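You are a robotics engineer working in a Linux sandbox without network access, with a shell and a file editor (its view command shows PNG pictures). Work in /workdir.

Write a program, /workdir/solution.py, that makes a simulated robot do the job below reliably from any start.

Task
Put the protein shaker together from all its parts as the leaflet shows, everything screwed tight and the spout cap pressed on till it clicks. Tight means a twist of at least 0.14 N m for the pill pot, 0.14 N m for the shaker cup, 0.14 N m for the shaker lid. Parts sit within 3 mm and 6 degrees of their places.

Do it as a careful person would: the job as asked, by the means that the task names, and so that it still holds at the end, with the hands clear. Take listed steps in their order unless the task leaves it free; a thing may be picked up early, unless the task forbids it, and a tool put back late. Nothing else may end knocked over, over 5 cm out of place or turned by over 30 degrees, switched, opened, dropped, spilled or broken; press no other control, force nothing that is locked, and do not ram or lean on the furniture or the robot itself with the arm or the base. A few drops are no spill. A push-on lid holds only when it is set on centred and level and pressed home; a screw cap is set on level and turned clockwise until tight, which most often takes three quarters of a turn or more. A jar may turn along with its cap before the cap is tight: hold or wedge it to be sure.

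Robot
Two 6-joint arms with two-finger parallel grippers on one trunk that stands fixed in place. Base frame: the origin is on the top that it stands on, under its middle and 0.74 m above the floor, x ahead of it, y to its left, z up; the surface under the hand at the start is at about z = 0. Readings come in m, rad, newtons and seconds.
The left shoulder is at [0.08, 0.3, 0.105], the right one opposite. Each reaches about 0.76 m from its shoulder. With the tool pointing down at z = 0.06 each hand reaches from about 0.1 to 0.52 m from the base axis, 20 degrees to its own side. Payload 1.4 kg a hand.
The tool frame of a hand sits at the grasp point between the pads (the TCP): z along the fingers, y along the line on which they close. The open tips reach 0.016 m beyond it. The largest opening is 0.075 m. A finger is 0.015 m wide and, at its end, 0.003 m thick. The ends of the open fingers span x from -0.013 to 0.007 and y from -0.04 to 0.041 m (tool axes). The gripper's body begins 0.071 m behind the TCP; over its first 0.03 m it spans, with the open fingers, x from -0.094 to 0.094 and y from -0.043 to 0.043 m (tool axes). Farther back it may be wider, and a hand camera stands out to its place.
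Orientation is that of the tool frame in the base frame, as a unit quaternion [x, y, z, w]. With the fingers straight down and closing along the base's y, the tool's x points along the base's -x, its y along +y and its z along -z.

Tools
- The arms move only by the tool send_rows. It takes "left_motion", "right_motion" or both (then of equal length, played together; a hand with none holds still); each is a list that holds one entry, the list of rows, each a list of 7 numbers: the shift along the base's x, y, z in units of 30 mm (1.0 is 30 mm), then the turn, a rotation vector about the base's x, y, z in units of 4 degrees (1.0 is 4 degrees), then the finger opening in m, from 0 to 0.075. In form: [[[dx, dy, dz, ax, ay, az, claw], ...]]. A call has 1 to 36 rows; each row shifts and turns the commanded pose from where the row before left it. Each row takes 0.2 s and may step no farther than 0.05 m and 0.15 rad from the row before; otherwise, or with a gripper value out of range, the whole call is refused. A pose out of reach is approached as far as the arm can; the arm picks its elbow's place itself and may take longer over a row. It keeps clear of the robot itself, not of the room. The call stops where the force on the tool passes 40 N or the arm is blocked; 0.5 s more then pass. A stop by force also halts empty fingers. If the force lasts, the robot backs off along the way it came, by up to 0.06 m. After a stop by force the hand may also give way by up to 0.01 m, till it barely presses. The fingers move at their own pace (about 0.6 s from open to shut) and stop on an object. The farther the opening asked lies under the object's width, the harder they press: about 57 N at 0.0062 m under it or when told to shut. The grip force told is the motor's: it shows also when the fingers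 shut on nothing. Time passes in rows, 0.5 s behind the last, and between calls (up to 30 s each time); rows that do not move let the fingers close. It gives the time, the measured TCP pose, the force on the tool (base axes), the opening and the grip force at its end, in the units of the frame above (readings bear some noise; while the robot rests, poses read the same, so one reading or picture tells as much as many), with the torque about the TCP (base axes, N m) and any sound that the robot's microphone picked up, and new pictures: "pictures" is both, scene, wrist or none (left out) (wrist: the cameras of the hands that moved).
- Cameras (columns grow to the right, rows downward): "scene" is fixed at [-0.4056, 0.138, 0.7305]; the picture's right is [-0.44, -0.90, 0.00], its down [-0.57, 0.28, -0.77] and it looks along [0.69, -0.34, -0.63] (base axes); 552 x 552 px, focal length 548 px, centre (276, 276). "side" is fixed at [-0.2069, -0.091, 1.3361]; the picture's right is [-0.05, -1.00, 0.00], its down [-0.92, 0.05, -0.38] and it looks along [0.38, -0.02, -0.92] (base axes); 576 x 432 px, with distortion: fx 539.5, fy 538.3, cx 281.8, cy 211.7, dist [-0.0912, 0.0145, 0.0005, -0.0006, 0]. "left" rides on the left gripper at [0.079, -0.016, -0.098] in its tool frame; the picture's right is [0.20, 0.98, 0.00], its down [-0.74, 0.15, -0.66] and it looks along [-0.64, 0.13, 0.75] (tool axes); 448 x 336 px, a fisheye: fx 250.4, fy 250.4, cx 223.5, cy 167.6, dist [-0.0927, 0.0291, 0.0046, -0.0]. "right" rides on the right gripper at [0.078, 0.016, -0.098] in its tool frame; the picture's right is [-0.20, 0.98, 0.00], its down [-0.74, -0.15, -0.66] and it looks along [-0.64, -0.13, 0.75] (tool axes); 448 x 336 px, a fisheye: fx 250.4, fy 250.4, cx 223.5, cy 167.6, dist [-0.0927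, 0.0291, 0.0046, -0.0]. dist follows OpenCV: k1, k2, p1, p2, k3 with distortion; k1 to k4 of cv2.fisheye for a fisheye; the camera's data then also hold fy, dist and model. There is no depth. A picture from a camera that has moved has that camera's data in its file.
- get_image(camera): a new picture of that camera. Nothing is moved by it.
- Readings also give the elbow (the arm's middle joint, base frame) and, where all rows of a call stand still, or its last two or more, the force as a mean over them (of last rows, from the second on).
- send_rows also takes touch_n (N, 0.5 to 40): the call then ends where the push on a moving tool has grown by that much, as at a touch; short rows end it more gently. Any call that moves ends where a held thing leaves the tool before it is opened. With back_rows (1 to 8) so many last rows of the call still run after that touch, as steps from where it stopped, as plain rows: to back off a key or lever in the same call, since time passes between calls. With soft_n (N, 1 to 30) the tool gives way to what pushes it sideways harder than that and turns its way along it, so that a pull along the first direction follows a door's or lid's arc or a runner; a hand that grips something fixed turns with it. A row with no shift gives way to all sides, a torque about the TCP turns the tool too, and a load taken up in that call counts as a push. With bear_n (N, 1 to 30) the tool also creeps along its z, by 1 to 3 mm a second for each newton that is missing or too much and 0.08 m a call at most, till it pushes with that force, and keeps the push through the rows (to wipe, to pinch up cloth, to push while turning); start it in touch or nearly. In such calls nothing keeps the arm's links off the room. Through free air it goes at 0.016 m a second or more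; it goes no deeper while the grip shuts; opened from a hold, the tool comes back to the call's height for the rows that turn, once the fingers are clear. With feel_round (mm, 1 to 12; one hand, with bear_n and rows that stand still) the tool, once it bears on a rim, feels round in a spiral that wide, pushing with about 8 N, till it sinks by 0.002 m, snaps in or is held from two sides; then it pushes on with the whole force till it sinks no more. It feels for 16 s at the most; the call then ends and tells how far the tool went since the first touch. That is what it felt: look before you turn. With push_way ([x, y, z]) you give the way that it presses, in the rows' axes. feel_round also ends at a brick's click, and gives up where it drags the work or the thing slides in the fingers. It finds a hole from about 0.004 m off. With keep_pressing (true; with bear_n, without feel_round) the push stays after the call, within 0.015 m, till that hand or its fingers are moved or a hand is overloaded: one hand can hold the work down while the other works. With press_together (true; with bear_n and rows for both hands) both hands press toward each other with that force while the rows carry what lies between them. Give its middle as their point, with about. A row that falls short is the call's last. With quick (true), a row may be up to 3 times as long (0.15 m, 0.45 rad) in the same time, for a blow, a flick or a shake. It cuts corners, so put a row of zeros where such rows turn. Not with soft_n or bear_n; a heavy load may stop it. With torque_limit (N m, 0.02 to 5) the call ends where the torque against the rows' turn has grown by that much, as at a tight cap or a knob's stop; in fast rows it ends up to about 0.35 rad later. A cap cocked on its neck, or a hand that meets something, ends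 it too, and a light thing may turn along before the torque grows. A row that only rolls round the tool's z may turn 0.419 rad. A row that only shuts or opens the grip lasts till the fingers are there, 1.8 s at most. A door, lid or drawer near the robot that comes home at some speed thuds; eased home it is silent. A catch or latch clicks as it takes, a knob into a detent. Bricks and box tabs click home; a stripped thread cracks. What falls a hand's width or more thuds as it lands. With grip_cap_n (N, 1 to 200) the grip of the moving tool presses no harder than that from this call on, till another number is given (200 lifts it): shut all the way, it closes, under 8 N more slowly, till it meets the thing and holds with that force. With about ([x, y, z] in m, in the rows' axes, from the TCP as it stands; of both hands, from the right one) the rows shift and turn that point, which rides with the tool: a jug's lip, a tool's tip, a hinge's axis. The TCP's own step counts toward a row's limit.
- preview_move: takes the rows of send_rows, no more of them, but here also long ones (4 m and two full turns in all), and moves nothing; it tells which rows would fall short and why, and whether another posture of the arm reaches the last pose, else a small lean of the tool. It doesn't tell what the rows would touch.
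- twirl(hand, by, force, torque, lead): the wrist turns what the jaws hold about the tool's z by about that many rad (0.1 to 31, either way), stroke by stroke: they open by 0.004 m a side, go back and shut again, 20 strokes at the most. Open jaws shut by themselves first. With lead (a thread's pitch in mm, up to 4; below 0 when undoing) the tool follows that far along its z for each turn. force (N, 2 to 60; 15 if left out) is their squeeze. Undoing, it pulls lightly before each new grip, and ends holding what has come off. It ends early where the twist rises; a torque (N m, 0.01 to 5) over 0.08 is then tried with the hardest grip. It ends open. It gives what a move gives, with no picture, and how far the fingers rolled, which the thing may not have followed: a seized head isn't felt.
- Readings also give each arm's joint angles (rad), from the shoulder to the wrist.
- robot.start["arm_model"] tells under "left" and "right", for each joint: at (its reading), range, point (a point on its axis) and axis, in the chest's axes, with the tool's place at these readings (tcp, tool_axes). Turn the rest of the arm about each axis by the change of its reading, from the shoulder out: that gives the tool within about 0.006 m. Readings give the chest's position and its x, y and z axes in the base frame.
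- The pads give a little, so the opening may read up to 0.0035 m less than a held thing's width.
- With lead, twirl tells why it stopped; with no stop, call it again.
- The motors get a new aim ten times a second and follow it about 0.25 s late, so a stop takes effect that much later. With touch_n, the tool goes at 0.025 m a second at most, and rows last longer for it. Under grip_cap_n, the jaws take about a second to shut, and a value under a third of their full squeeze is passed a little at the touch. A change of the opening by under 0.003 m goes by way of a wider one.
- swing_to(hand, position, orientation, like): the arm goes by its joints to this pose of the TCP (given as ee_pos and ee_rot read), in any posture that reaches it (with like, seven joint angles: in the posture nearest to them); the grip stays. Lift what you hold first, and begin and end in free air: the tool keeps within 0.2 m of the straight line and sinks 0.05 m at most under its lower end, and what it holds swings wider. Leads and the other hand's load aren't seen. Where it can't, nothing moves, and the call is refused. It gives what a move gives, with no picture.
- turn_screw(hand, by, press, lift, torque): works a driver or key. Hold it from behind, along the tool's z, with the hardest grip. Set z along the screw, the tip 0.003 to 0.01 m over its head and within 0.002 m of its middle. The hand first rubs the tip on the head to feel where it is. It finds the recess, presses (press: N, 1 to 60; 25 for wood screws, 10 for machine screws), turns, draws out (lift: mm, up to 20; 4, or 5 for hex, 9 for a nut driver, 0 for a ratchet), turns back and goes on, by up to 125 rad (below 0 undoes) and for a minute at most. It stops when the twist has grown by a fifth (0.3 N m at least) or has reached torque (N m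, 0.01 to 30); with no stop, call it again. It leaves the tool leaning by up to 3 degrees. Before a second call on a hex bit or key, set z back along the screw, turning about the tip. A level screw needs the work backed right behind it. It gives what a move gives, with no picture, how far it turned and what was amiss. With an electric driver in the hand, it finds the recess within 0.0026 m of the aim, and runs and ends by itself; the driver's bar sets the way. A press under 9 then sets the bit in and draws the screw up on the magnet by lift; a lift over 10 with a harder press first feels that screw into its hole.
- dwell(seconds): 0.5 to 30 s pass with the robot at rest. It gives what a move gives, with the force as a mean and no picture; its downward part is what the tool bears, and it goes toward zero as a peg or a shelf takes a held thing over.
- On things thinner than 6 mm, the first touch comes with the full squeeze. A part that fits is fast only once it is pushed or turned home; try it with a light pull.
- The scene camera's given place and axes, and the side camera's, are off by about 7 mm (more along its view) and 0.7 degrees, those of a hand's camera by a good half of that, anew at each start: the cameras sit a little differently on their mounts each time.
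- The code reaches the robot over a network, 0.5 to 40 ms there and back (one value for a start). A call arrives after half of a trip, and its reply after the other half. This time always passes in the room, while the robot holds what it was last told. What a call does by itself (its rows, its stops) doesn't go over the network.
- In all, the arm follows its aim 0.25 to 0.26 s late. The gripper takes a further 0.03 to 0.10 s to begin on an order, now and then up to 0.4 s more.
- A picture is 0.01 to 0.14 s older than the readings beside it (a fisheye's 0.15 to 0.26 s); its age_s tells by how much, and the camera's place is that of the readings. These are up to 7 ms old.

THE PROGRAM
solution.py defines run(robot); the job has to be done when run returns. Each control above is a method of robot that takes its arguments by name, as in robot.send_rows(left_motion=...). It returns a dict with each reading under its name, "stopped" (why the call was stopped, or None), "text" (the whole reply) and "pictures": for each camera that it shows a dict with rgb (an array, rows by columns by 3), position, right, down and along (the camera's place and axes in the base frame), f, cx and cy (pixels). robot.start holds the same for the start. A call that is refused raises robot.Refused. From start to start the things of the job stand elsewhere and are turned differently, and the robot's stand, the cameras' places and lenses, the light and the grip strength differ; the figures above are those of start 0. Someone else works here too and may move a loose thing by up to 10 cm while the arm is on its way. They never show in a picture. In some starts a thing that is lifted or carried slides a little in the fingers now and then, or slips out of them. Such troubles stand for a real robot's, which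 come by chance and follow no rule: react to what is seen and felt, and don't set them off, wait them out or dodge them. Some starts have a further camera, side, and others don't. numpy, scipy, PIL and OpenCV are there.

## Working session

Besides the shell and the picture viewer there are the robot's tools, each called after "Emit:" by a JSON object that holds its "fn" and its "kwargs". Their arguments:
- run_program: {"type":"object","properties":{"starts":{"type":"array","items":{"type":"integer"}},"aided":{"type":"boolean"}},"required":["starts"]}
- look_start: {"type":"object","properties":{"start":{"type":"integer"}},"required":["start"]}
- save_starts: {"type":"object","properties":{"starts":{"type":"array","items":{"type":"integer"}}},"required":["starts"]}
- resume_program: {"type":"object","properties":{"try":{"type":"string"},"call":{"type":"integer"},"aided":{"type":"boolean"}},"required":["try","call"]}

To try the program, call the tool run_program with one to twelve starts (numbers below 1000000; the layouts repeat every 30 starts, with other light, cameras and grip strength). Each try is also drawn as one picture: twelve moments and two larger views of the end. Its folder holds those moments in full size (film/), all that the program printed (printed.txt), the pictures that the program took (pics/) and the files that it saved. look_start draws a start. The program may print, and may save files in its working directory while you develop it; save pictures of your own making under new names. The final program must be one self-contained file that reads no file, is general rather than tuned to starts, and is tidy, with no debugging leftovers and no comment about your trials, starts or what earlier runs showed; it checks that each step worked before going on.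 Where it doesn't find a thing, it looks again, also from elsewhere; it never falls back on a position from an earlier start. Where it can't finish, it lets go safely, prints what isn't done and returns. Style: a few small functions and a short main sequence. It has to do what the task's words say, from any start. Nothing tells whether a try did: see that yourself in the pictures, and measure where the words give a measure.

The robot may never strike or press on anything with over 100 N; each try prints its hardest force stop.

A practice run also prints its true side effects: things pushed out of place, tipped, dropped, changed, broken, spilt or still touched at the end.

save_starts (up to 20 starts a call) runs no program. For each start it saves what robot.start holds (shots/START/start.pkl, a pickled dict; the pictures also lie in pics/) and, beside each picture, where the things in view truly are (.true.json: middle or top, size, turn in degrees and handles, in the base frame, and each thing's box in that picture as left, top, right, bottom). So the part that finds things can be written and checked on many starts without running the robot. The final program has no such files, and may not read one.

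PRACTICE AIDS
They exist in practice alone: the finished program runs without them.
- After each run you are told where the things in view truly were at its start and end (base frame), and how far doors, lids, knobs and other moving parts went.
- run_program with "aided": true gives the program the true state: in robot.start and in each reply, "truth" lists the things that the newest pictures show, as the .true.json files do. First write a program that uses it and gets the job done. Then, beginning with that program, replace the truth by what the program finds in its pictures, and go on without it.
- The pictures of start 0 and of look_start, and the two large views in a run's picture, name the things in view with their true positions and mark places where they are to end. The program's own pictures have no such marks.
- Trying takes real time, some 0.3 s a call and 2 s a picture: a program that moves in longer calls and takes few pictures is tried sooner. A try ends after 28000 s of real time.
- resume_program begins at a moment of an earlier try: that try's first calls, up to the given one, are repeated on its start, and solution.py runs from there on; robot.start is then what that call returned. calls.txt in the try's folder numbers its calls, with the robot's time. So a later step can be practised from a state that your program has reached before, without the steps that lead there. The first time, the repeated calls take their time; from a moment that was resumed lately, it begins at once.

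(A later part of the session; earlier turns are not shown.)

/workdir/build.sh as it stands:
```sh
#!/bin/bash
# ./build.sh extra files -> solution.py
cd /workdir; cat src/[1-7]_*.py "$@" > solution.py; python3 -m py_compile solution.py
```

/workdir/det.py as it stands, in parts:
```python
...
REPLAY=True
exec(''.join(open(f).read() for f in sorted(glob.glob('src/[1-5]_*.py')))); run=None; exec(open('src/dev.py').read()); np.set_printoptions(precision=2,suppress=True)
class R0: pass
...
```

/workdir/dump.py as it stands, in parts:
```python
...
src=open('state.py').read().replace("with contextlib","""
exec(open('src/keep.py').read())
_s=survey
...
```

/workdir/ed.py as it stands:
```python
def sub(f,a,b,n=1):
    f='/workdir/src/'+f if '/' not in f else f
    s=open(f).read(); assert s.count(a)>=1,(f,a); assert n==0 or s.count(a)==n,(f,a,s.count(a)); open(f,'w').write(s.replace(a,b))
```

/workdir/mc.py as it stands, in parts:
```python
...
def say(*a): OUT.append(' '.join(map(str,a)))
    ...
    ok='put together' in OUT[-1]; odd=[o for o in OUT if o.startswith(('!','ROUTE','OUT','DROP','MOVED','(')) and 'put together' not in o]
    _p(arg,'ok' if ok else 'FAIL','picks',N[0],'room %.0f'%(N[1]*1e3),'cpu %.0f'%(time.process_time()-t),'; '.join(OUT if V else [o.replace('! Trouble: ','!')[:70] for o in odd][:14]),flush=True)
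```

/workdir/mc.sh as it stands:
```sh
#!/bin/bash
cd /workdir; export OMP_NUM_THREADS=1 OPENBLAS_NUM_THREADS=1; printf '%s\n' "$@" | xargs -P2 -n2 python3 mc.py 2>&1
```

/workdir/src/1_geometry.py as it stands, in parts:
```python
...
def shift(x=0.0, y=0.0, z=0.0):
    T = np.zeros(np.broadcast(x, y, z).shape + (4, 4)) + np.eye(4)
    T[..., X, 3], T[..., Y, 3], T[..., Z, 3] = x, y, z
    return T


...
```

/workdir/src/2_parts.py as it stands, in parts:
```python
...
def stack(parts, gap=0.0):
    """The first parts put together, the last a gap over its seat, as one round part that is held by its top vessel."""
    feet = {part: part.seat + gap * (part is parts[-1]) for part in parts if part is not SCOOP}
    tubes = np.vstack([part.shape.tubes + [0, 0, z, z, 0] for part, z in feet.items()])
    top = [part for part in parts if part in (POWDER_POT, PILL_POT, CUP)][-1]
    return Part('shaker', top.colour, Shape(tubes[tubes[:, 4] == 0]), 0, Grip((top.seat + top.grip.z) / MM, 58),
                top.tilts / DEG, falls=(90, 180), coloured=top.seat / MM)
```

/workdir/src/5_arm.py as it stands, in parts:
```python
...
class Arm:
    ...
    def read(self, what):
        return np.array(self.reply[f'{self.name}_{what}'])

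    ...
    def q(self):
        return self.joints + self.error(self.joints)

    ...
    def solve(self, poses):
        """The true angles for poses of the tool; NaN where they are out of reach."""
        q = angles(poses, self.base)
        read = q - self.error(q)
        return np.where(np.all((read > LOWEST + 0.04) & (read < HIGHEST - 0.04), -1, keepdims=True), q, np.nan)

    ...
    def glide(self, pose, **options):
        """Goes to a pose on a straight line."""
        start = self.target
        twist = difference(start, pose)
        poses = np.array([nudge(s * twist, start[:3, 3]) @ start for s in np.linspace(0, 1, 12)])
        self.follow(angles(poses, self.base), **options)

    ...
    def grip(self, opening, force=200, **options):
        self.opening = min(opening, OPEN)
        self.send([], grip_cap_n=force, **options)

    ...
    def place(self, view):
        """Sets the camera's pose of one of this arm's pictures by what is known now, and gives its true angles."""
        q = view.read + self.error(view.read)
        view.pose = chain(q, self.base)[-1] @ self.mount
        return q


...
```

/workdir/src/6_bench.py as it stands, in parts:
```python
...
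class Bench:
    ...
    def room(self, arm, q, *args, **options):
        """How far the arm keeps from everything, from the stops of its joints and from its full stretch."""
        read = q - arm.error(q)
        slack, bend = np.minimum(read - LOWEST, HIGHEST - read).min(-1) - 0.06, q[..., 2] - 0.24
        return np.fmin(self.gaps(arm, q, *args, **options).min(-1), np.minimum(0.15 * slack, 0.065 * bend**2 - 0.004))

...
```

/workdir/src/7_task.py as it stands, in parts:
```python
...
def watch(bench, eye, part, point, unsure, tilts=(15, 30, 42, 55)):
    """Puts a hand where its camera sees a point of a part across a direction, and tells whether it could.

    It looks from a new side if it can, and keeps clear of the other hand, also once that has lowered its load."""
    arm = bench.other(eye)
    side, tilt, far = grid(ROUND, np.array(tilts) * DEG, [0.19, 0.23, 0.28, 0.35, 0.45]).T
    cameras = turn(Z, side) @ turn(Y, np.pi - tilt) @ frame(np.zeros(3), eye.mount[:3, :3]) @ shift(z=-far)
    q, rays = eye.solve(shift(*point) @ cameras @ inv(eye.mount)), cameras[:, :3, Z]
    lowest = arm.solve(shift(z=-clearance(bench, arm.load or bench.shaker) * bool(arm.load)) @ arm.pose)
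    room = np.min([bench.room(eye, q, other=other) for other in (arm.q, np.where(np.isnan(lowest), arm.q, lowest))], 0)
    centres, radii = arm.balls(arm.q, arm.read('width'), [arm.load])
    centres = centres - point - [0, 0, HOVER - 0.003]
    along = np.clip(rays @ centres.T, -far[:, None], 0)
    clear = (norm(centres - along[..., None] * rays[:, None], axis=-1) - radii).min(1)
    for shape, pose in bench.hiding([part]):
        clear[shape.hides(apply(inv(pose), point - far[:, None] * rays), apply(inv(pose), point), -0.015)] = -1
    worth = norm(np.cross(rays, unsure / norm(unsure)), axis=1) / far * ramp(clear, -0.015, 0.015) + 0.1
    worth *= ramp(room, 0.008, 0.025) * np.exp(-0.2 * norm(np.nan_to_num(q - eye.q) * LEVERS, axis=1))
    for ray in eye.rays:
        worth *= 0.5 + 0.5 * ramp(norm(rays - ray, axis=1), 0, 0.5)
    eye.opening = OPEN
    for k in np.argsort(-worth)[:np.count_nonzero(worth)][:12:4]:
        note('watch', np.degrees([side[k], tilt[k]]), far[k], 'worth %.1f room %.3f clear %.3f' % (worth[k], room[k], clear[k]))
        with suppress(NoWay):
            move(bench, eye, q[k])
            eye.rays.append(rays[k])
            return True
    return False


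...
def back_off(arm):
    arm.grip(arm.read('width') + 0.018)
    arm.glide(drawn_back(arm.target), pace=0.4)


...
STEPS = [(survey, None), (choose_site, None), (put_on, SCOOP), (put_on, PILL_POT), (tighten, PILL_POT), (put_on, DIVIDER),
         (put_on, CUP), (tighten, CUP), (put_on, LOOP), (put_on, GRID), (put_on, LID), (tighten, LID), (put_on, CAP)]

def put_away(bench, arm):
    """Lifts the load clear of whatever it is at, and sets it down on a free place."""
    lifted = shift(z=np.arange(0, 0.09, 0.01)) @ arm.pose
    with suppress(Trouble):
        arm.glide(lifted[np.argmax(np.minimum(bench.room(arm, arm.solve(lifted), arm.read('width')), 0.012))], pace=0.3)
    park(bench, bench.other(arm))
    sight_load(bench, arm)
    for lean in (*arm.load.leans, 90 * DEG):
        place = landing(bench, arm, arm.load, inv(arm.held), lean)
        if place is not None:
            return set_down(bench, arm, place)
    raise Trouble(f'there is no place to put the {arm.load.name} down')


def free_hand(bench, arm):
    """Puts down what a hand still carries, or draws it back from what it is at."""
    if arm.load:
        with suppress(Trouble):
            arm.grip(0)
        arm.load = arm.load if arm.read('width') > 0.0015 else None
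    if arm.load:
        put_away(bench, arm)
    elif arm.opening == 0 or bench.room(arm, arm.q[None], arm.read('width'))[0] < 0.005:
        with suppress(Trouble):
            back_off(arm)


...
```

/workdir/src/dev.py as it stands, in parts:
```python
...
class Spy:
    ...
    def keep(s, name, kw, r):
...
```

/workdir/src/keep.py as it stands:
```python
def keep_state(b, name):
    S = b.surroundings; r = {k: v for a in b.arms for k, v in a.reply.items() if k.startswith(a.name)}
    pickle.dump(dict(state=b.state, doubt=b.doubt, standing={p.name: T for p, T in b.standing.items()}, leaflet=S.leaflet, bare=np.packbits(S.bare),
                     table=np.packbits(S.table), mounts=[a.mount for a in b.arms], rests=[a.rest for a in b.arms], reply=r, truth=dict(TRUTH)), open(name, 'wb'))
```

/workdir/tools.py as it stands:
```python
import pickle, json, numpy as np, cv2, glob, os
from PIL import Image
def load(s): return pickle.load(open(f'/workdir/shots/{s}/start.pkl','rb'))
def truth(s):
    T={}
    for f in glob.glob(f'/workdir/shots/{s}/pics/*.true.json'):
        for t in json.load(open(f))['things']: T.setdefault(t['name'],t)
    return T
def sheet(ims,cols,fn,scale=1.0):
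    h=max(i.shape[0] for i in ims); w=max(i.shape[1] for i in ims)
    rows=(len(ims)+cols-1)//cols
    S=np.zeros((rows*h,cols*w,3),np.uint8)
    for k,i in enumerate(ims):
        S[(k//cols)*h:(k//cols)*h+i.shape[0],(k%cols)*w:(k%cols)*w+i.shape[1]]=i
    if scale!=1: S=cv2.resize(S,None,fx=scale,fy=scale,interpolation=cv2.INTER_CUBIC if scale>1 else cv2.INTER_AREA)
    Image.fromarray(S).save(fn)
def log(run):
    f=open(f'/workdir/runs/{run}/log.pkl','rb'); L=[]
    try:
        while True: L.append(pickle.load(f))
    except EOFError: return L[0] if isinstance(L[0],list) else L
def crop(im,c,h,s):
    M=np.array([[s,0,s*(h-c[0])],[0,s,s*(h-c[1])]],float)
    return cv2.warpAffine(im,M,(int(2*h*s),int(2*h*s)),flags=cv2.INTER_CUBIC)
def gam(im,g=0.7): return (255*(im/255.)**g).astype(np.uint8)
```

```bash
cd /workdir && cat > dbg2.py <<'EOF'
exec(open('whylib.py').read())
_nr=note_route
def note_route(f,way):
    if f.at_ends[1].min()<-0.004 or way is None:
        import inspect as I
        say('ROUTE','/'.join(x.function for x in I.stack()[2:5]),f.arm.name[0],f.margin,'none' if way is None else '',(f.at_ends.min(1)*1e3).round(),f.at_ends.argmin(1))
EOF
sed -i "s/\[:70\] for o in odd\]\[:14\]/[:90] for o in odd][:22]/; s/o.replace('! Trouble: ','!')/o.replace('! Trouble: ','!').replace(' is not where it was','?').replace('the held thing left the tool','').replace('does not go on','stuck').replace('the ','')/" mc.py; FAULT=0.15 timeout 575 ./mc.sh 5:1 $(for s in 1 2 6 7 8 10 11 13 14 15 16 18 19; do echo $s:3; done) | cut -c1-900
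```

```text
2:3 ok picks 17 room 7 cpu 42 MOVED pill pot; !pill pot?.; DROP mixing grid 138; !.; ROUTE watch/inspect/recognise r 0.012  [46. -9.] [ 5 34]; ROUTE watch/inspect/recognise r 0.012 none [ -9. -63.] [25 34]; ROUTE watch/inspect/recognise r 0.004 none [ -9. -63.] [25 34]; ROUTE watch/inspect/recognise r 0.012  [32. -9.] [25 25]; ROUTE watch/inspect/recognise r 0.012  [23. -9.] [26 25]; ROUTE watch/inspect/recognise r 0.012 none [ 32. -68.] [25 34]; ROUTE watch/inspect/recognise r 0.004 none [ 32. -68.] [25 34]; ROUTE watch/inspect/recognise r 0.012  [ 32. -14.] [25 25]; ROUTE watch/inspect/recognise r 0.012  [-14. -14.] [34 34]; DROP spout cap 90; !.
6:3 FAIL picks 4 room 20 cpu 40 MOVED shaker; !shaker?.; DROP scoop 148; !.; OUT OF REACH right [0.28, 0.3, 1.2, 1.57, -0.03, 0.07]; ROUTE watch/inspect/look_on_shaker r 0.012  [46. -9.] [25 25]; ROUTE watch/inspect/look_on_shaker r 0.012  [-10.  -9.] [34 25]; !fallen scoop cannot be gripped.; !fallen scoop cannot be gripped.; !fallen scoop cannot be gripped.; !fallen scoop cannot be gripped.; !fallen scoop cannot be gripped.; ! Not done: put on scoop, put on pill pot, tighten pill pot, put on divider, put on cup, t
5:1 ok picks 19 room -2 cpu 91 ROUTE watch/lower/bring r 0.012  [ 50. -12.] [ 5 22]; !scoop stuck.; MOVED scoop; !scoop?.; ROUTE watch/inspect/look_on_shaker r 0.012 none [ 46. -23.] [25 25]; ROUTE watch/inspect/look_on_shaker r 0.004 none [ 46. -23.] [25 25]; ROUTE watch/inspect/look_on_shaker r 0.012 none [ 21. -23.] [28 34]; ROUTE watch/inspect/look_on_shaker r 0.004 none [ 21. -23.] [28 34]; MOVED pill pot; !pill pot?.; MOVED shaker; !shaker?.; MOVED cup; !cup?.; MOVED shaker; !shaker?.; DROP carry loop 0; !.; ROUTE watch/inspect/recognise r 0.012 none [ 50. -21.] [ 5 34]; ROUTE watch/inspect/recognise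 r 0.004 none [ 50. -21.] [ 5 34]; MOVED lid; !lid?.
7:3 ok picks 14 room 4 cpu 33 MOVED cup; !cup?.; DROP cup 90; !.; ROUTE watch/inspect/look_on_shaker r 0.012 none [ 42. -29.] [ 5 34]; ROUTE watch/inspect/look_on_shaker r 0.004 none [ 42. -29.] [ 5 34]; !cup stuck.; MOVED mixing grid; !mixing grid?.
8:3 ok picks 14 room 5 cpu 27 DROP divider 113; !.; OUT OF REACH right [0.96, 0.16, 1.43, 1.54, -0.06, -1.33]; ROUTE watch/inspect/recognise r 0.012 none [ 29. -38.] [31 34]; ROUTE watch/inspect/recognise r 0.004 none [ 29. -38.] [31 34]; MOVED cup; !cup?.; MOVED carry loop; !carry loop?.
10:3 ok picks 10 room 1 cpu 28 MOVED carry loop; !carry loop?.
1:3 ok picks 20 room 6 cpu 86 MOVED shaker; !shaker?.; MOVED scoop; !scoop?.; MOVED pill pot; !pill pot?.; MOVED shaker; !shaker?.; MOVED carry loop; !carry loop?.; MOVED carry loop; !carry loop?.; MOVED mixing grid; !mixing grid?.; !mixing grid stuck.; !spout cap stuck.
11:3 FAIL picks 15 room 6 cpu 68 MOVED cup; !cup?.; DROP cup 0; !.; ROUTE watch/inspect/look_on_shaker l 0.012  [ 35. -18.] [14 34]; DROP cup 0; !.; !lid stuck.; DROP lid 90; !.; ROUTE watch/inspect/recognise l 0.012  [31. -7.] [34 34]; DROP spout cap 180; !.; !fallen spout cap cannot be gripped.; !fallen spout cap cannot be gripped.; !fallen spout cap cannot be gripped.; !fallen spout cap cannot be gripped.; !fallen spout cap cannot be gripped.; ! Not done: put on spout cap.
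15:3 ok picks 9 room -3 cpu 30 MOVED shaker; !shaker?.; MOVED shaker; !shaker?.; MOVED shaker; !shaker?.; MOVED divider; !divider?.; MOVED shaker; !shaker?.
13:3 FAIL picks 17 room 8 cpu 114 MOVED scoop; !scoop?.; ROUTE watch/lower/bring l 0.012  [37. -6.] [42 22]; ROUTE watch/lower/bring l 0.012 none [-6. 11.] [22 32]; ROUTE park/pick/pick l 0.012 none [11. 37.] [32 42]; ROUTE park/pick/pick l 0.004 none [11. 37.] [32 42]; !no free way for left arm.; ROUTE park/search/find_again l 0.012 none [11. 19.] [32  5]; ROUTE watch/lower/bring l 0.012 none [19. 11.] [ 5 32]; DROP pill pot 180; !.; ROUTE watch/inspect/look_on_shaker l 0.012 none [ 24. -30.] [37 34]; ROUTE watch/inspect/look_on_shaker l 0.004 none [ 24. -30.] [37 34]; ROUTE watch/lower/bring l 0.012 none [19. 11.] [ 5 12]; ROUTE park/pick/pick l 0.012 none [11. 19.] [32  5]; DROP cup 0; !.; ROUTE watch/inspect/look_on_shaker l 0.012  [20. -4.] [22 25]; !mixing grid stuck.; !lid stuck.; DROP spout cap 180; !.
16:3 FAIL picks 8 room 8 cpu 47 DROP cup 0; !.; OUT OF REACH right [0.53, -0.18, 1.26, 1.57, 0.02, -0.04]; ROUTE watch/inspect/look_on_shaker r 0.012  [ 39. -12.] [ 5 34]; ROUTE watch/inspect/look_on_shaker r 0.012  [ 26. -12.] [13 25]; MOVED shaker; !shaker?.; !there is no room to work on cup.; !there is no room to work on cup.; !there is no room to work on cup.; !there is no room to work on cup.; !there is no room to work on cup.; ! Not done: tighten cup, put on carry loop, put on mixing grid, put on lid, tighten lid, p
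14:3 ok picks 24 room 5 cpu 68 DROP scoop 90; !.; ROUTE watch/inspect/look_on_shaker l 0.012  [ 39. -13.] [42 25]; ROUTE watch/inspect/look_on_shaker l 0.012  [-13. -13.] [34 34]; MOVED scoop; !scoop?.; ROUTE watch/inspect/look_on_shaker l 0.012 none [ 43. -73.] [34 25]; ROUTE watch/inspect/look_on_shaker l 0.004 none [ 43. -73.] [34 25]; ROUTE watch/inspect/look_on_shaker l 0.012 none [ 43. -73.] [34 25]; ROUTE watch/inspect/look_on_shaker l 0.004 none [ 43. -73.] [34 25]; ROUTE watch/inspect/look_on_shaker l 0.012  [ 43. -13.] [34 25]; ROUTE watch/inspect/look_on_shaker l 0.012  [-13. -13.] [34 25]; DROP scoop 90; !.; ROUTE watch/inspect/look_on_shaker l 0.012 none [ 47. -73.] [35 25]; ROUTE watch/inspect/look_on_shaker l 0.004 none [ 47. -73.] [35 25]; ROUTE watch/inspect/look_on_shaker l 0.012  [ 30. -13.] [34 25]; MOVED carry loop; !carry loop?.; DROP mixing grid 0; !.; ROUTE watch/
18:3 ok picks 22 room 7 cpu 89 DROP divider 0; !.; !divider stuck.; MOVED cup; !cup?.; DROP mixing grid 180; !.; OUT OF REACH right [0.56, 0.24, 0.77, 1.57, -0.03, 0.09]; DROP mixing grid 180; !.; OUT OF REACH right [0.55, -1.0, 2.6, 0.69, 0.37, 0.44]; MOVED mixing grid; !mixing grid?.; ROUTE watch/inspect/recognise r 0.012 none [ 25. -54.] [40 34]; ROUTE watch/inspect/recognise r 0.004 none [ 25. -54.] [40 34]; ROUTE watch/inspect/recognise l 0.012 none [  8. -42.] [25 25]; ROUTE watch/inspect/recognise l 0.004 none [  8. -42.] [25 25]; MOVED mixing grid; !mixing grid?.; ROUTE watch/inspect/recognise l 0.012 none [ 57. -42.] [34 25]; ROUTE watch/inspect/recognise l 0.004 none [ 57. -42.] [34 25]; ROUTE watch/inspect/recognise l 0.012 none [ 57. -42.] [34 34]
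19:3 ok picks 10 room 11 cpu 28 MOVED carry loop; !carry loop?.; ROUTE watch/inspect/recognise l 0.012  [30. -4.] [22 34]
```

```bash
cd /workdir && python3 - <<'EOF'
from ed import sub
sub('7_task.py',"""    room = np.min([bench.room(eye, q, other=other) for other in (arm.q, np.where(np.isnan(lowest), arm.q, lowest))], 0)
""","""    room = np.minimum(*(bench.room(eye, q, floor=bench.floor - 0.01, other=other)
                        for other in (arm.q, np.where(np.isnan(lowest), arm.q, lowest))))
""")
sub('7_task.py',"""    if arm.load:
        put_away(bench, arm)
    elif arm.opening == 0 or bench.room(arm, arm.q[None], arm.read('width'))[0] < 0.005:
        with suppress(Trouble):
            back_off(arm)
""","""    if arm.load:
        return put_away(bench, arm)
    with suppress(Trouble):
        if arm.opening == 0:
            arm.grip(arm.read('width') + 0.018)
        if bench.room(arm, arm.q[None], arm.opening, floor=bench.floor)[0] < 0.005:
            withdraw(bench, arm)
""")
sub('7_task.py','''def put_away(bench, arm):
    """Lifts the load clear of whatever it is at, and sets it down on a free place."""
    lifted = shift(z=np.arange(0, 0.09, 0.01)) @ arm.pose
    with suppress(Trouble):
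        arm.glide(lifted[np.argmax(np.minimum(bench.room(arm, arm.solve(lifted), arm.read('width')), 0.012))], pace=0.3)
''','''def withdraw(bench, arm):
    """Takes a hand clear of whatever it is at: straight up if it carries something, else straight back."""
    steps = np.arange(0, 0.09, 0.01)
    poses = shift(z=steps) @ arm.pose if arm.load else arm.pose @ shift(z=-steps)
    rooms = bench.room(arm, arm.solve(poses), arm.read('width'), floor=bench.floor)
    arm.glide(poses[np.argmax(np.minimum(rooms, 0.012))], pace=0.3)


def put_away(bench, arm):
    """Sets the load down on a free place."""
    with suppress(Trouble):
        withdraw(bench, arm)
''')
sub('7_task.py',"""        if bench.room(arm, arm.q[None], arm.opening, floor=bench.floor)[0] < 0.005:
            withdraw(bench, arm)
""","""        withdraw(bench, arm)
""")
s=open('src/dev.py').read()
s+=open('src/keep.py').read()+'''_survey = survey
def survey(bench, _):
    _survey(bench, _)
    if not globals().get('REPLAY'): keep_state(bench, 'state.pkl')
STEPS[0] = (survey, None)
'''
open('src/dev.py','w').write(s)
EOF
./build.sh src/dev.py; FAULT=0.1 timeout 575 ./mc.sh 2:3 7:3 8:3 19:4 | cut -c1-600
```

```text
8:3 ok picks 9 room 5 cpu 18 
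2:3 ok picks 12 room 8 cpu 38 MOVED pill pot; !pill pot?.; !mixing grid stuck.
19:4 ok picks 12 room 1 cpu 55 !cup stuck.
7:3 ok picks 14 room 4 cpu 40 MOVED cup; !cup?.; !mixing grid stuck.; DROP lid 90; !.; MOVED lid; !lid?.
```

```bash
cd /workdir && ls && ./build.sh src/dev.py && wc -l solution.py src/*.py && ps aux --sort=-%mem | head -5
```

```text
__pycache__
bear.py
bear2.py
bear3.py
build.sh
bundle.py
cal.pkl
cal.py
cal2.py
cases
col.py
dbg.py
dbg2.py
dead.py
det.py
det2.py
dims.py
dry.sh
dump.py
ed.py
ekf.py
fake.py
fingers.py
hd.py
hyst.py
idev.py
mc.py
mc.sh
mkviews.py
models.py
off.pkl
old
ontable.py
ov.py
pics
rel.tmpl
replay.py
replay2.py
room.py
runs
sc.py
seatev.py
seats
seats.py
seatt.py
shots
solution.py
src
start0
state.py
states
stiff.py
stops.py
t.py
t2.py
tools.py
tr.sh
tv.py
v
why.py
whylib.py
  1959 solution.py
   178 src/1_geometry.py
    71 src/2_parts.py
   179 src/3_vision.py
   169 src/4_finding.py
   170 src/5_arm.py
   389 src/6_bench.py
   731 src/7_task.py
    33 src/aided.py
    72 src/dev.py
     4 src/keep.py
   245 src/old_task.py
    11 src/x.py
    12 src/y.py
     7 src/z.py
  4230 total
USER       PID %CPU %MEM    VSZ   RSS TTY      STAT START   TIME COMMAND
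root         1  0.2  0.3  67192 14232 ?        S<Ll 04:35   2:21 /process_api --firecracker-init --addr 0.0.0.0:2024 --max-ws-buffer-size 32768 --block-local-connections --log-vsock-port 5002 --control-vsock-port 5001 --listen-vsock-port 2024 --tcp-readiness-only --auth-required
agent      444  0.0  0.1   6280  5296 ?        Ss   04:35   0:00 bash /dev/fd/3
agent    13021  0.0  0.1   7112  4236 ?        R    19:07   0:00 ps aux --sort=-%mem
```

Emit:
{"fn": "run_program", "kwargs": {"starts": [46,48,49,52,54,56,58,59], "aided": true}}

```text
start 46: the program ran to its end; ended at 1702 s after 900 calls; force stops 0; side effects: none; picture: runs/038_start46/film.png
truly, at the start (base frame, m): powder pot middle [0.564, 0.114, 0.025], turned 86.0 degrees; powder scoop middle [0.241, -0.068, 0.022], turned -117.0 degrees; pill divider middle [0.211, 0.035, 0.012], turned -99.0 degrees; carry loop middle [0.357, -0.086, 0.004], turned 31.0 degrees; mixing grid middle [0.113, 0.077, 0.01], turned -155.0 degrees; pill pot middle [0.391, 0.051, 0.019], turned 79.0 degrees; shaker cup middle [0.495, 0.013, 0.081], turned 102.0 degrees; shaker lid middle [0.463, -0.163, 0.016], turned 24.0 degrees; spout cap middle [0.364, 0.127, 0.01], turned -167.0 degrees; leaflet middle [0.362, 0.354, 0.133], turned 0.0 degrees; blue day pod middle [0.775, 0.108, 0.014], turned 6.0 degrees; orange day pod middle [0.81, 0.19, 0.014], turned -5.0 degrees; green day pod middle [0.775, 0.026, 0.014], turned -3.0 degrees
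truly, at the end (base frame, m): powder pot middle [0.339, -0.199, 0.025], turned 8.0 degrees; carry loop middle [0.347, -0.189, 0.218], turned 48.0 degrees; mixing grid middle [0.34, -0.198, 0.234], turned 47.0 degrees; pill pot middle [0.339, -0.199, 0.059], turned -149.0 degrees; shaker cup middle [0.339, -0.199, 0.151], turned -153.0 degrees; shaker lid middle [0.339, -0.199, 0.239], turned 144.0 degrees; spout cap middle [0.339, -0.199, 0.249], turned 148.0 degrees; leaflet middle [0.362, 0.354, 0.133], turned 0.0 degrees
#36 PRINT Trouble: the shaker is not where it was.
#56 PRINT Trouble: the shaker is not where it was.
#76 PRINT Trouble: the shaker is not where it was.
#159 PRINT Trouble: the scoop is not seen at the shaker.
#602 PRINT Trouble: the mixing grid is not where it was.
#900 PRINT The shaker is put together.
calls 901 cpu 287

start 48: the program ran to its end; ended at 1209 s after 820 calls; force stops 0; side effects: none; picture: runs/038_start48/film.png
truly, at the start (base frame, m): powder pot middle [0.166, -0.085, 0.025], turned 16.0 degrees; powder scoop middle [0.257, -0.149, 0.022], turned -82.0 degrees; pill divider middle [0.4, -0.025, 0.012], turned -53.0 degrees; carry loop middle [0.152, -0.282, 0.004], turned 95.0 degrees; mixing grid middle [0.452, -0.088, 0.01], turned 177.0 degrees; pill pot middle [0.315, 0.186, 0.019], turned 119.0 degrees; shaker cup middle [0.319, -0.442, 0.081], turned 125.0 degrees; shaker lid middle [0.371, -0.273, 0.016], turned 33.0 degrees; spout cap middle [0.254, -0.03, 0.01], turned 74.0 degrees; blue day pod middle [0.408, -0.525, 0.014], turned -84.0 degrees; green day pod middle [0.326, -0.525, 0.014], turned -93.0 degrees; leaflet middle [0.622, -0.097, 0.133], turned -89.0 degrees; red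 day pod middle [0.244, -0.525, 0.014], turned -86.0 degrees; orange day pod middle [0.49, -0.56, 0.014], turned -95.0 degrees; pink day pod middle [0.408, -0.595, 0.014], turned -87.0 degrees; purple day pod middle [0.326, -0.595, 0.014], turned -92.0 degrees
truly, at the end (base frame, m): powder pot middle [0.22, 0.033, 0.025], turned 8.0 degrees; powder scoop middle [0.221, 0.034, 0.026], turned -112.0 degrees; pill divider middle [0.225, 0.035, 0.065], turned -67.0 degrees; carry loop middle [0.218, 0.02, 0.218], turned -94.0 degrees; mixing grid middle [0.219, 0.033, 0.234], turned 158.0 degrees; pill pot middle [0.22, 0.033, 0.059], turned -99.0 degrees; shaker cup middle [0.22, 0.033, 0.151], turned 30.0 degrees; shaker lid middle [0.22, 0.033, 0.239], turned -90.0 degrees; spout cap middle [0.22, 0.033, 0.249], turned 14.0 degrees; red day pod middle [0.244, -0.525, 0.014], turned -86.0 degrees; green day pod middle [0.326, -0.525, 0.014], turned -93.0 degrees; yellow day pod middle [0.244, -0.595, 0.014], turned -88.0 degrees; blue day pod middle [0.408, -0.525, 0.014], turned -84.0 degrees; purple day pod middle [0.326, -0.595, 0.014], turned -92.0 degrees; pink day pod middle [0.408, -0.595, 0.014], turned -87.0 degrees; orange day pod middle [0.49, -0.56, 0.014], turned -95.0 degrees
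#820 PRINT The shaker is put together.
calls 821 cpu 161

start 49: the program ran to its end; ended at 1182 s after 758 calls; force stops 0; side effects: none; picture: runs/038_start49/film.png
truly, at the start (base frame, m): powder pot middle [0.218, 0.083, 0.025], turned 94.0 degrees; powder scoop middle [0.325, -0.064, 0.022], turned 85.0 degrees; pill divider middle [0.035, -0.098, 0.012], turned 98.0 degrees; carry loop middle [0.551, -0.253, 0.004], turned -120.0 degrees; mixing grid middle [0.167, -0.096, 0.01], turned -98.0 degrees; pill pot middle [0.243, -0.296, 0.019], turned 148.0 degrees; shaker cup middle [0.316, -0.378, 0.081], turned -74.0 degrees; shaker lid middle [0.401, -0.128, 0.016], turned 159.0 degrees; spout cap middle [0.272, -0.114, 0.01], turned -129.0 degrees; green day pod middle [0.531, -0.424, 0.014], turned -48.0 degrees; red day pod middle [0.473, -0.482, 0.014], turned -41.0 degrees; blue day pod middle [0.589, -0.366, 0.014], turned -39.0 degrees; purple day pod middle [0.581, -0.473, 0.014], turned -47.0 degrees; leaflet middle [0.479, 0.051, 0.133], turned -44.0 degrees; yellow day pod middle [0.523, -0.531, 0.014], turned -43.0 degrees; pink day pod middle [0.639, -0.415, 0.014], turned -42.0 degrees
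truly, at the end (base frame, m): powder pot middle [0.255, -0.035, 0.025], turned 23.0 degrees; powder scoop middle [0.254, -0.035, 0.026], turned -42.0 degrees; pill divider middle [0.26, -0.037, 0.065], turned -109.0 degrees; carry loop middle [0.254, -0.049, 0.218], turned -92.0 degrees; mixing grid middle [0.254, -0.035, 0.234], turned -85.0 degrees; pill pot middle [0.255, -0.035, 0.059], turned -44.0 degrees; shaker cup middle [0.255, -0.035, 0.151], turned 161.0 degrees; shaker lid middle [0.255, -0.035, 0.239], turned -8.0 degrees; spout cap middle [0.255, -0.035, 0.249], turned -159.0 degrees; red day pod middle [0.473, -0.482, 0.014], turned -41.0 degrees; leaflet middle [0.479, 0.051, 0.133], turned -44.0 degrees; green day pod middle [0.531, -0.424, 0.014], turned -48.0 degrees
#758 PRINT The shaker is put together.
calls 759 cpu 143

start 52: the program ran to its end; ended at 1672 s after 901 calls; force stops 0; side effects: none; picture: runs/038_start52/film.png
truly, at the start (base frame, m): powder pot middle [0.207, -0.427, 0.025], turned -138.0 degrees; powder scoop middle [0.231, -0.001, 0.022], turned 17.0 degrees; pill divider middle [0.389, -0.225, 0.012], turned -157.0 degrees; carry loop middle [0.184, -0.106, 0.004], turned 24.0 degrees; mixing grid middle [0.288, -0.206, 0.01], turned 120.0 degrees; pill pot middle [0.362, -0.325, 0.019], turned 23.0 degrees; shaker cup middle [0.488, -0.476, 0.081], turned 165.0 degrees; shaker lid middle [0.526, -0.273, 0.016], turned -29.0 degrees; spout cap middle [0.424, -0.146, 0.01], turned -35.0 degrees; leaflet middle [0.473, 0.031, 0.133], turned -43.0 degrees; green day pod middle [0.602, -0.494, 0.014], turned -48.0 degrees; red day pod middle [0.544, -0.552, 0.014], turned -41.0 degrees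; blue day pod middle [0.66, -0.436, 0.014], turned -39.0 degrees; purple day pod middle [0.651, -0.544, 0.014], turned -47.0 degrees; orange day pod middle [0.742, -0.403, 0.014], turned -50.0 degrees; yellow day pod middle [0.593, -0.602, 0.014], turned -43.0 degrees
truly, at the end (base frame, m): powder pot middle [0.306, -0.034, 0.025], turned -124.0 degrees; pill divider middle [0.307, -0.028, 0.065], turned -25.0 degrees; carry loop middle [0.318, -0.028, 0.218], turned 23.0 degrees; mixing grid middle [0.305, -0.033, 0.234], turned 158.0 degrees; pill pot middle [0.306, -0.034, 0.059], turned -126.0 degrees; shaker cup middle [0.306, -0.034, 0.151], turned 53.0 degrees; shaker lid middle [0.306, -0.034, 0.239], turned -170.0 degrees; spout cap middle [0.306, -0.034, 0.249], turned -20.0 degrees; leaflet middle [0.473, 0.031, 0.133], turned -43.0 degrees
#85 PRINT Trouble: stopped in row 5 (right hand): the held thing left the tool; the commanded pose is now the measured one.
#140 PRINT Trouble: the scoop is not where it was.
#294 PRINT Trouble: the left arm cannot reach.
#901 PRINT The shaker is put together.
calls 902 cpu 272

start 54: the program ran to its end; ended at 1031 s after 684 calls; force stops 0; side effects: none; picture: runs/038_start54/film.png
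truly, at the start (base frame, m): powder pot middle [0.318, -0.171, 0.025], turned -31.0 degrees; powder scoop middle [0.262, -0.018, 0.022], turned 162.0 degrees; pill divider middle [0.19, -0.217, 0.012], turned 79.0 degrees; carry loop middle [0.363, -0.376, 0.004], turned -164.0 degrees; mixing grid middle [0.146, -0.05, 0.01], turned -143.0 degrees; pill pot middle [0.188, 0.084, 0.019], turned 91.0 degrees; shaker cup middle [0.609, -0.245, 0.081], turned -61.0 degrees; shaker lid middle [0.442, -0.133, 0.016], turned -19.0 degrees; spout cap middle [0.337, -0.005, 0.01], turned -31.0 degrees; red day pod middle [0.544, -0.482, 0.014], turned -41.0 degrees; green day pod middle [0.602, -0.424, 0.014], turned -48.0 degrees; blue day pod middle [0.66, -0.366, 0.014], turned -39.0 degrees; yellow day pod middle [0.593, -0.531, 0.014], turned -43.0 degrees; purple day pod middle [0.651, -0.473, 0.014], turned -47.0 degrees; leaflet middle [0.54, 0.055, 0.133], turned -43.0 degrees; pink day pod middle [0.709, -0.415, 0.014], turned -42.0 degrees
truly, at the end (base frame, m): powder pot middle [0.328, -0.166, 0.025], turned -49.0 degrees; powder scoop middle [0.327, -0.167, 0.026], turned -122.0 degrees; pill divider middle [0.323, -0.169, 0.065], turned 113.0 degrees; carry loop middle [0.321, -0.176, 0.218], turned -128.0 degrees; mixing grid middle [0.327, -0.167, 0.234], turned -179.0 degrees; pill pot middle [0.328, -0.166, 0.059], turned -146.0 degrees; shaker cup middle [0.328, -0.166, 0.151], turned 143.0 degrees; shaker lid middle [0.328, -0.166, 0.239], turned 111.0 degrees; spout cap middle [0.328, -0.166, 0.249], turned -46.0 degrees; leaflet middle [0.54, 0.055, 0.133], turned -43.0 degrees; red day pod middle [0.544, -0.482, 0.014], turned -41.0 degrees
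#684 PRINT The shaker is put together.
calls 685 cpu 123

start 56: the program ran to its end; ended at 1170 s after 808 calls; force stops 0; side effects: none; picture: runs/038_start56/film.png
truly, at the start (base frame, m): powder pot middle [0.424, -0.136, 0.025], turned -78.0 degrees; powder scoop middle [0.292, -0.085, 0.022], turned 107.0 degrees; pill divider middle [0.176, 0.099, 0.012], turned -70.0 degrees; carry loop middle [0.224, -0.219, 0.004], turned -129.0 degrees; mixing grid middle [0.24, 0.133, 0.01], turned 96.0 degrees; pill pot middle [0.173, -0.021, 0.019], turned -88.0 degrees; shaker cup middle [0.641, -0.05, 0.081], turned 107.0 degrees; shaker lid middle [0.414, 0.121, 0.016], turned -123.0 degrees; spout cap middle [0.326, -0.024, 0.01], turned 22.0 degrees; leaflet middle [0.476, 0.241, 0.133], turned -39.0 degrees
truly, at the end (base frame, m): powder pot middle [0.427, -0.128, 0.025], turned -83.0 degrees; powder scoop middle [0.427, -0.131, 0.026], turned 86.0 degrees; pill divider middle [0.431, -0.13, 0.065], turned -107.0 degrees; carry loop middle [0.413, -0.132, 0.218], turned -165.0 degrees; mixing grid middle [0.426, -0.128, 0.234], turned 64.0 degrees; pill pot middle [0.427, -0.128, 0.059], turned 56.0 degrees; shaker cup middle [0.427, -0.128, 0.151], turned -74.0 degrees; shaker lid middle [0.427, -0.128, 0.239], turned 44.0 degrees; spout cap middle [0.427, -0.128, 0.249], turned 6.0 degrees; leaflet middle [0.476, 0.241, 0.133], turned -39.0 degrees
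#808 PRINT The shaker is put together.
calls 809 cpu 127

start 58: the program ran to its end; ended at 1588 s after 922 calls; force stops 0; side effects: none; picture: runs/038_start58/film.png
truly, at the start (base frame, m): powder pot middle [0.43, -0.169, 0.025], turned -105.0 degrees; powder scoop middle [0.05, -0.146, 0.022], turned -63.0 degrees; pill divider middle [0.399, -0.078, 0.012], turned 65.0 degrees; carry loop middle [0.297, -0.187, 0.004], turned -116.0 degrees; mixing grid middle [0.223, -0.064, 0.01], turned -143.0 degrees; pill pot middle [0.193, 0.057, 0.019], turned 23.0 degrees; shaker cup middle [0.496, -0.34, 0.081], turned -72.0 degrees; shaker lid middle [0.188, -0.255, 0.016], turned 73.0 degrees; spout cap middle [0.683, -0.247, 0.01], turned 15.0 degrees; green day pod middle [0.602, -0.494, 0.014], turned -48.0 degrees; red day pod middle [0.544, -0.552, 0.014], turned -41.0 degrees; blue day pod middle [0.66, -0.436, 0.014], turned -39.0 degrees; leaflet middle [0.522, 0.013, 0.133], turned -45.0 degrees; purple day pod middle [0.651, -0.544, 0.014], turned -47.0 degrees; orange day pod middle [0.742, -0.403, 0.014], turned -50.0 degrees; yellow day pod middle [0.593, -0.602, 0.014], turned -43.0 degrees
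truly, at the end (base frame, m): powder pot middle [0.382, -0.21, 0.025], turned -107.0 degrees; powder scoop middle [0.382, -0.21, 0.026], turned 83.0 degrees; pill divider middle [0.377, -0.21, 0.065], turned 86.0 degrees; carry loop middle [0.393, -0.203, 0.218], turned 30.0 degrees; mixing grid middle [0.382, -0.209, 0.234], turned -173.0 degrees; pill pot middle [0.382, -0.21, 0.059], turned -72.0 degrees; shaker cup middle [0.382, -0.21, 0.151], turned 119.0 degrees; shaker lid middle [0.382, -0.21, 0.239], turned -48.0 degrees; spout cap middle [0.382, -0.21, 0.249], turned 15.0 degrees
#108 PRINT Trouble: the shaker is not where it was.
#124 PRINT Trouble: the right arm cannot reach.
#140 PRINT Trouble: the right arm cannot reach.
#922 PRINT The shaker is put together.
calls 923 cpu 235

start 59: the program ran to its end; ended at 1362 s after 882 calls; force stops 0; side effects: none; picture: runs/038_start59/film.png
truly, at the start (base frame, m): powder pot middle [0.211, -0.205, 0.025], turned 42.0 degrees; powder scoop middle [0.076, 0.129, 0.022], turned -115.0 degrees; pill divider middle [0.235, -0.114, 0.012], turned -25.0 degrees; carry loop middle [0.327, -0.233, 0.004], turned 97.0 degrees; mixing grid middle [0.335, -0.017, 0.01], turned 133.0 degrees; pill pot middle [0.198, 0.041, 0.019], turned 139.0 degrees; shaker cup middle [0.39, -0.144, 0.081], turned 161.0 degrees; shaker lid middle [0.513, -0.221, 0.016], turned -84.0 degrees; spout cap middle [0.287, -0.424, 0.01], turned 25.0 degrees; red day pod middle [0.544, -0.482, 0.014], turned -41.0 degrees; green day pod middle [0.602, -0.424, 0.014], turned -48.0 degrees; blue day pod middle [0.66, -0.366, 0.014], turned -39.0 degrees; yellow day pod middle [0.593, -0.531, 0.014],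 turned -43.0 degrees; purple day pod middle [0.651, -0.473, 0.014], turned -47.0 degrees; leaflet middle [0.514, 0.052, 0.133], turned -46.0 degrees; pink day pod middle [0.709, -0.415, 0.014], turned -42.0 degrees
truly, at the end (base frame, m): powder pot middle [0.145, -0.078, 0.025], turned 15.0 degrees; carry loop middle [0.145, -0.065, 0.218], turned 88.0 degrees; mixing grid middle [0.145, -0.077, 0.234], turned 100.0 degrees; pill pot middle [0.145, -0.078, 0.059], turned -98.0 degrees; shaker cup middle [0.145, -0.078, 0.151], turned 6.0 degrees; shaker lid middle [0.145, -0.078, 0.239], turned 135.0 degrees; spout cap middle [0.145, -0.078, 0.249], turned 114.0 degrees; leaflet middle [0.514, 0.052, 0.133], turned -46.0 degrees; red day pod middle [0.544, -0.482, 0.014], turned -41.0 degrees
#452 PRINT Trouble: the right arm cannot reach.
#882 PRINT The shaker is put together.
calls 883 cpu 173
```

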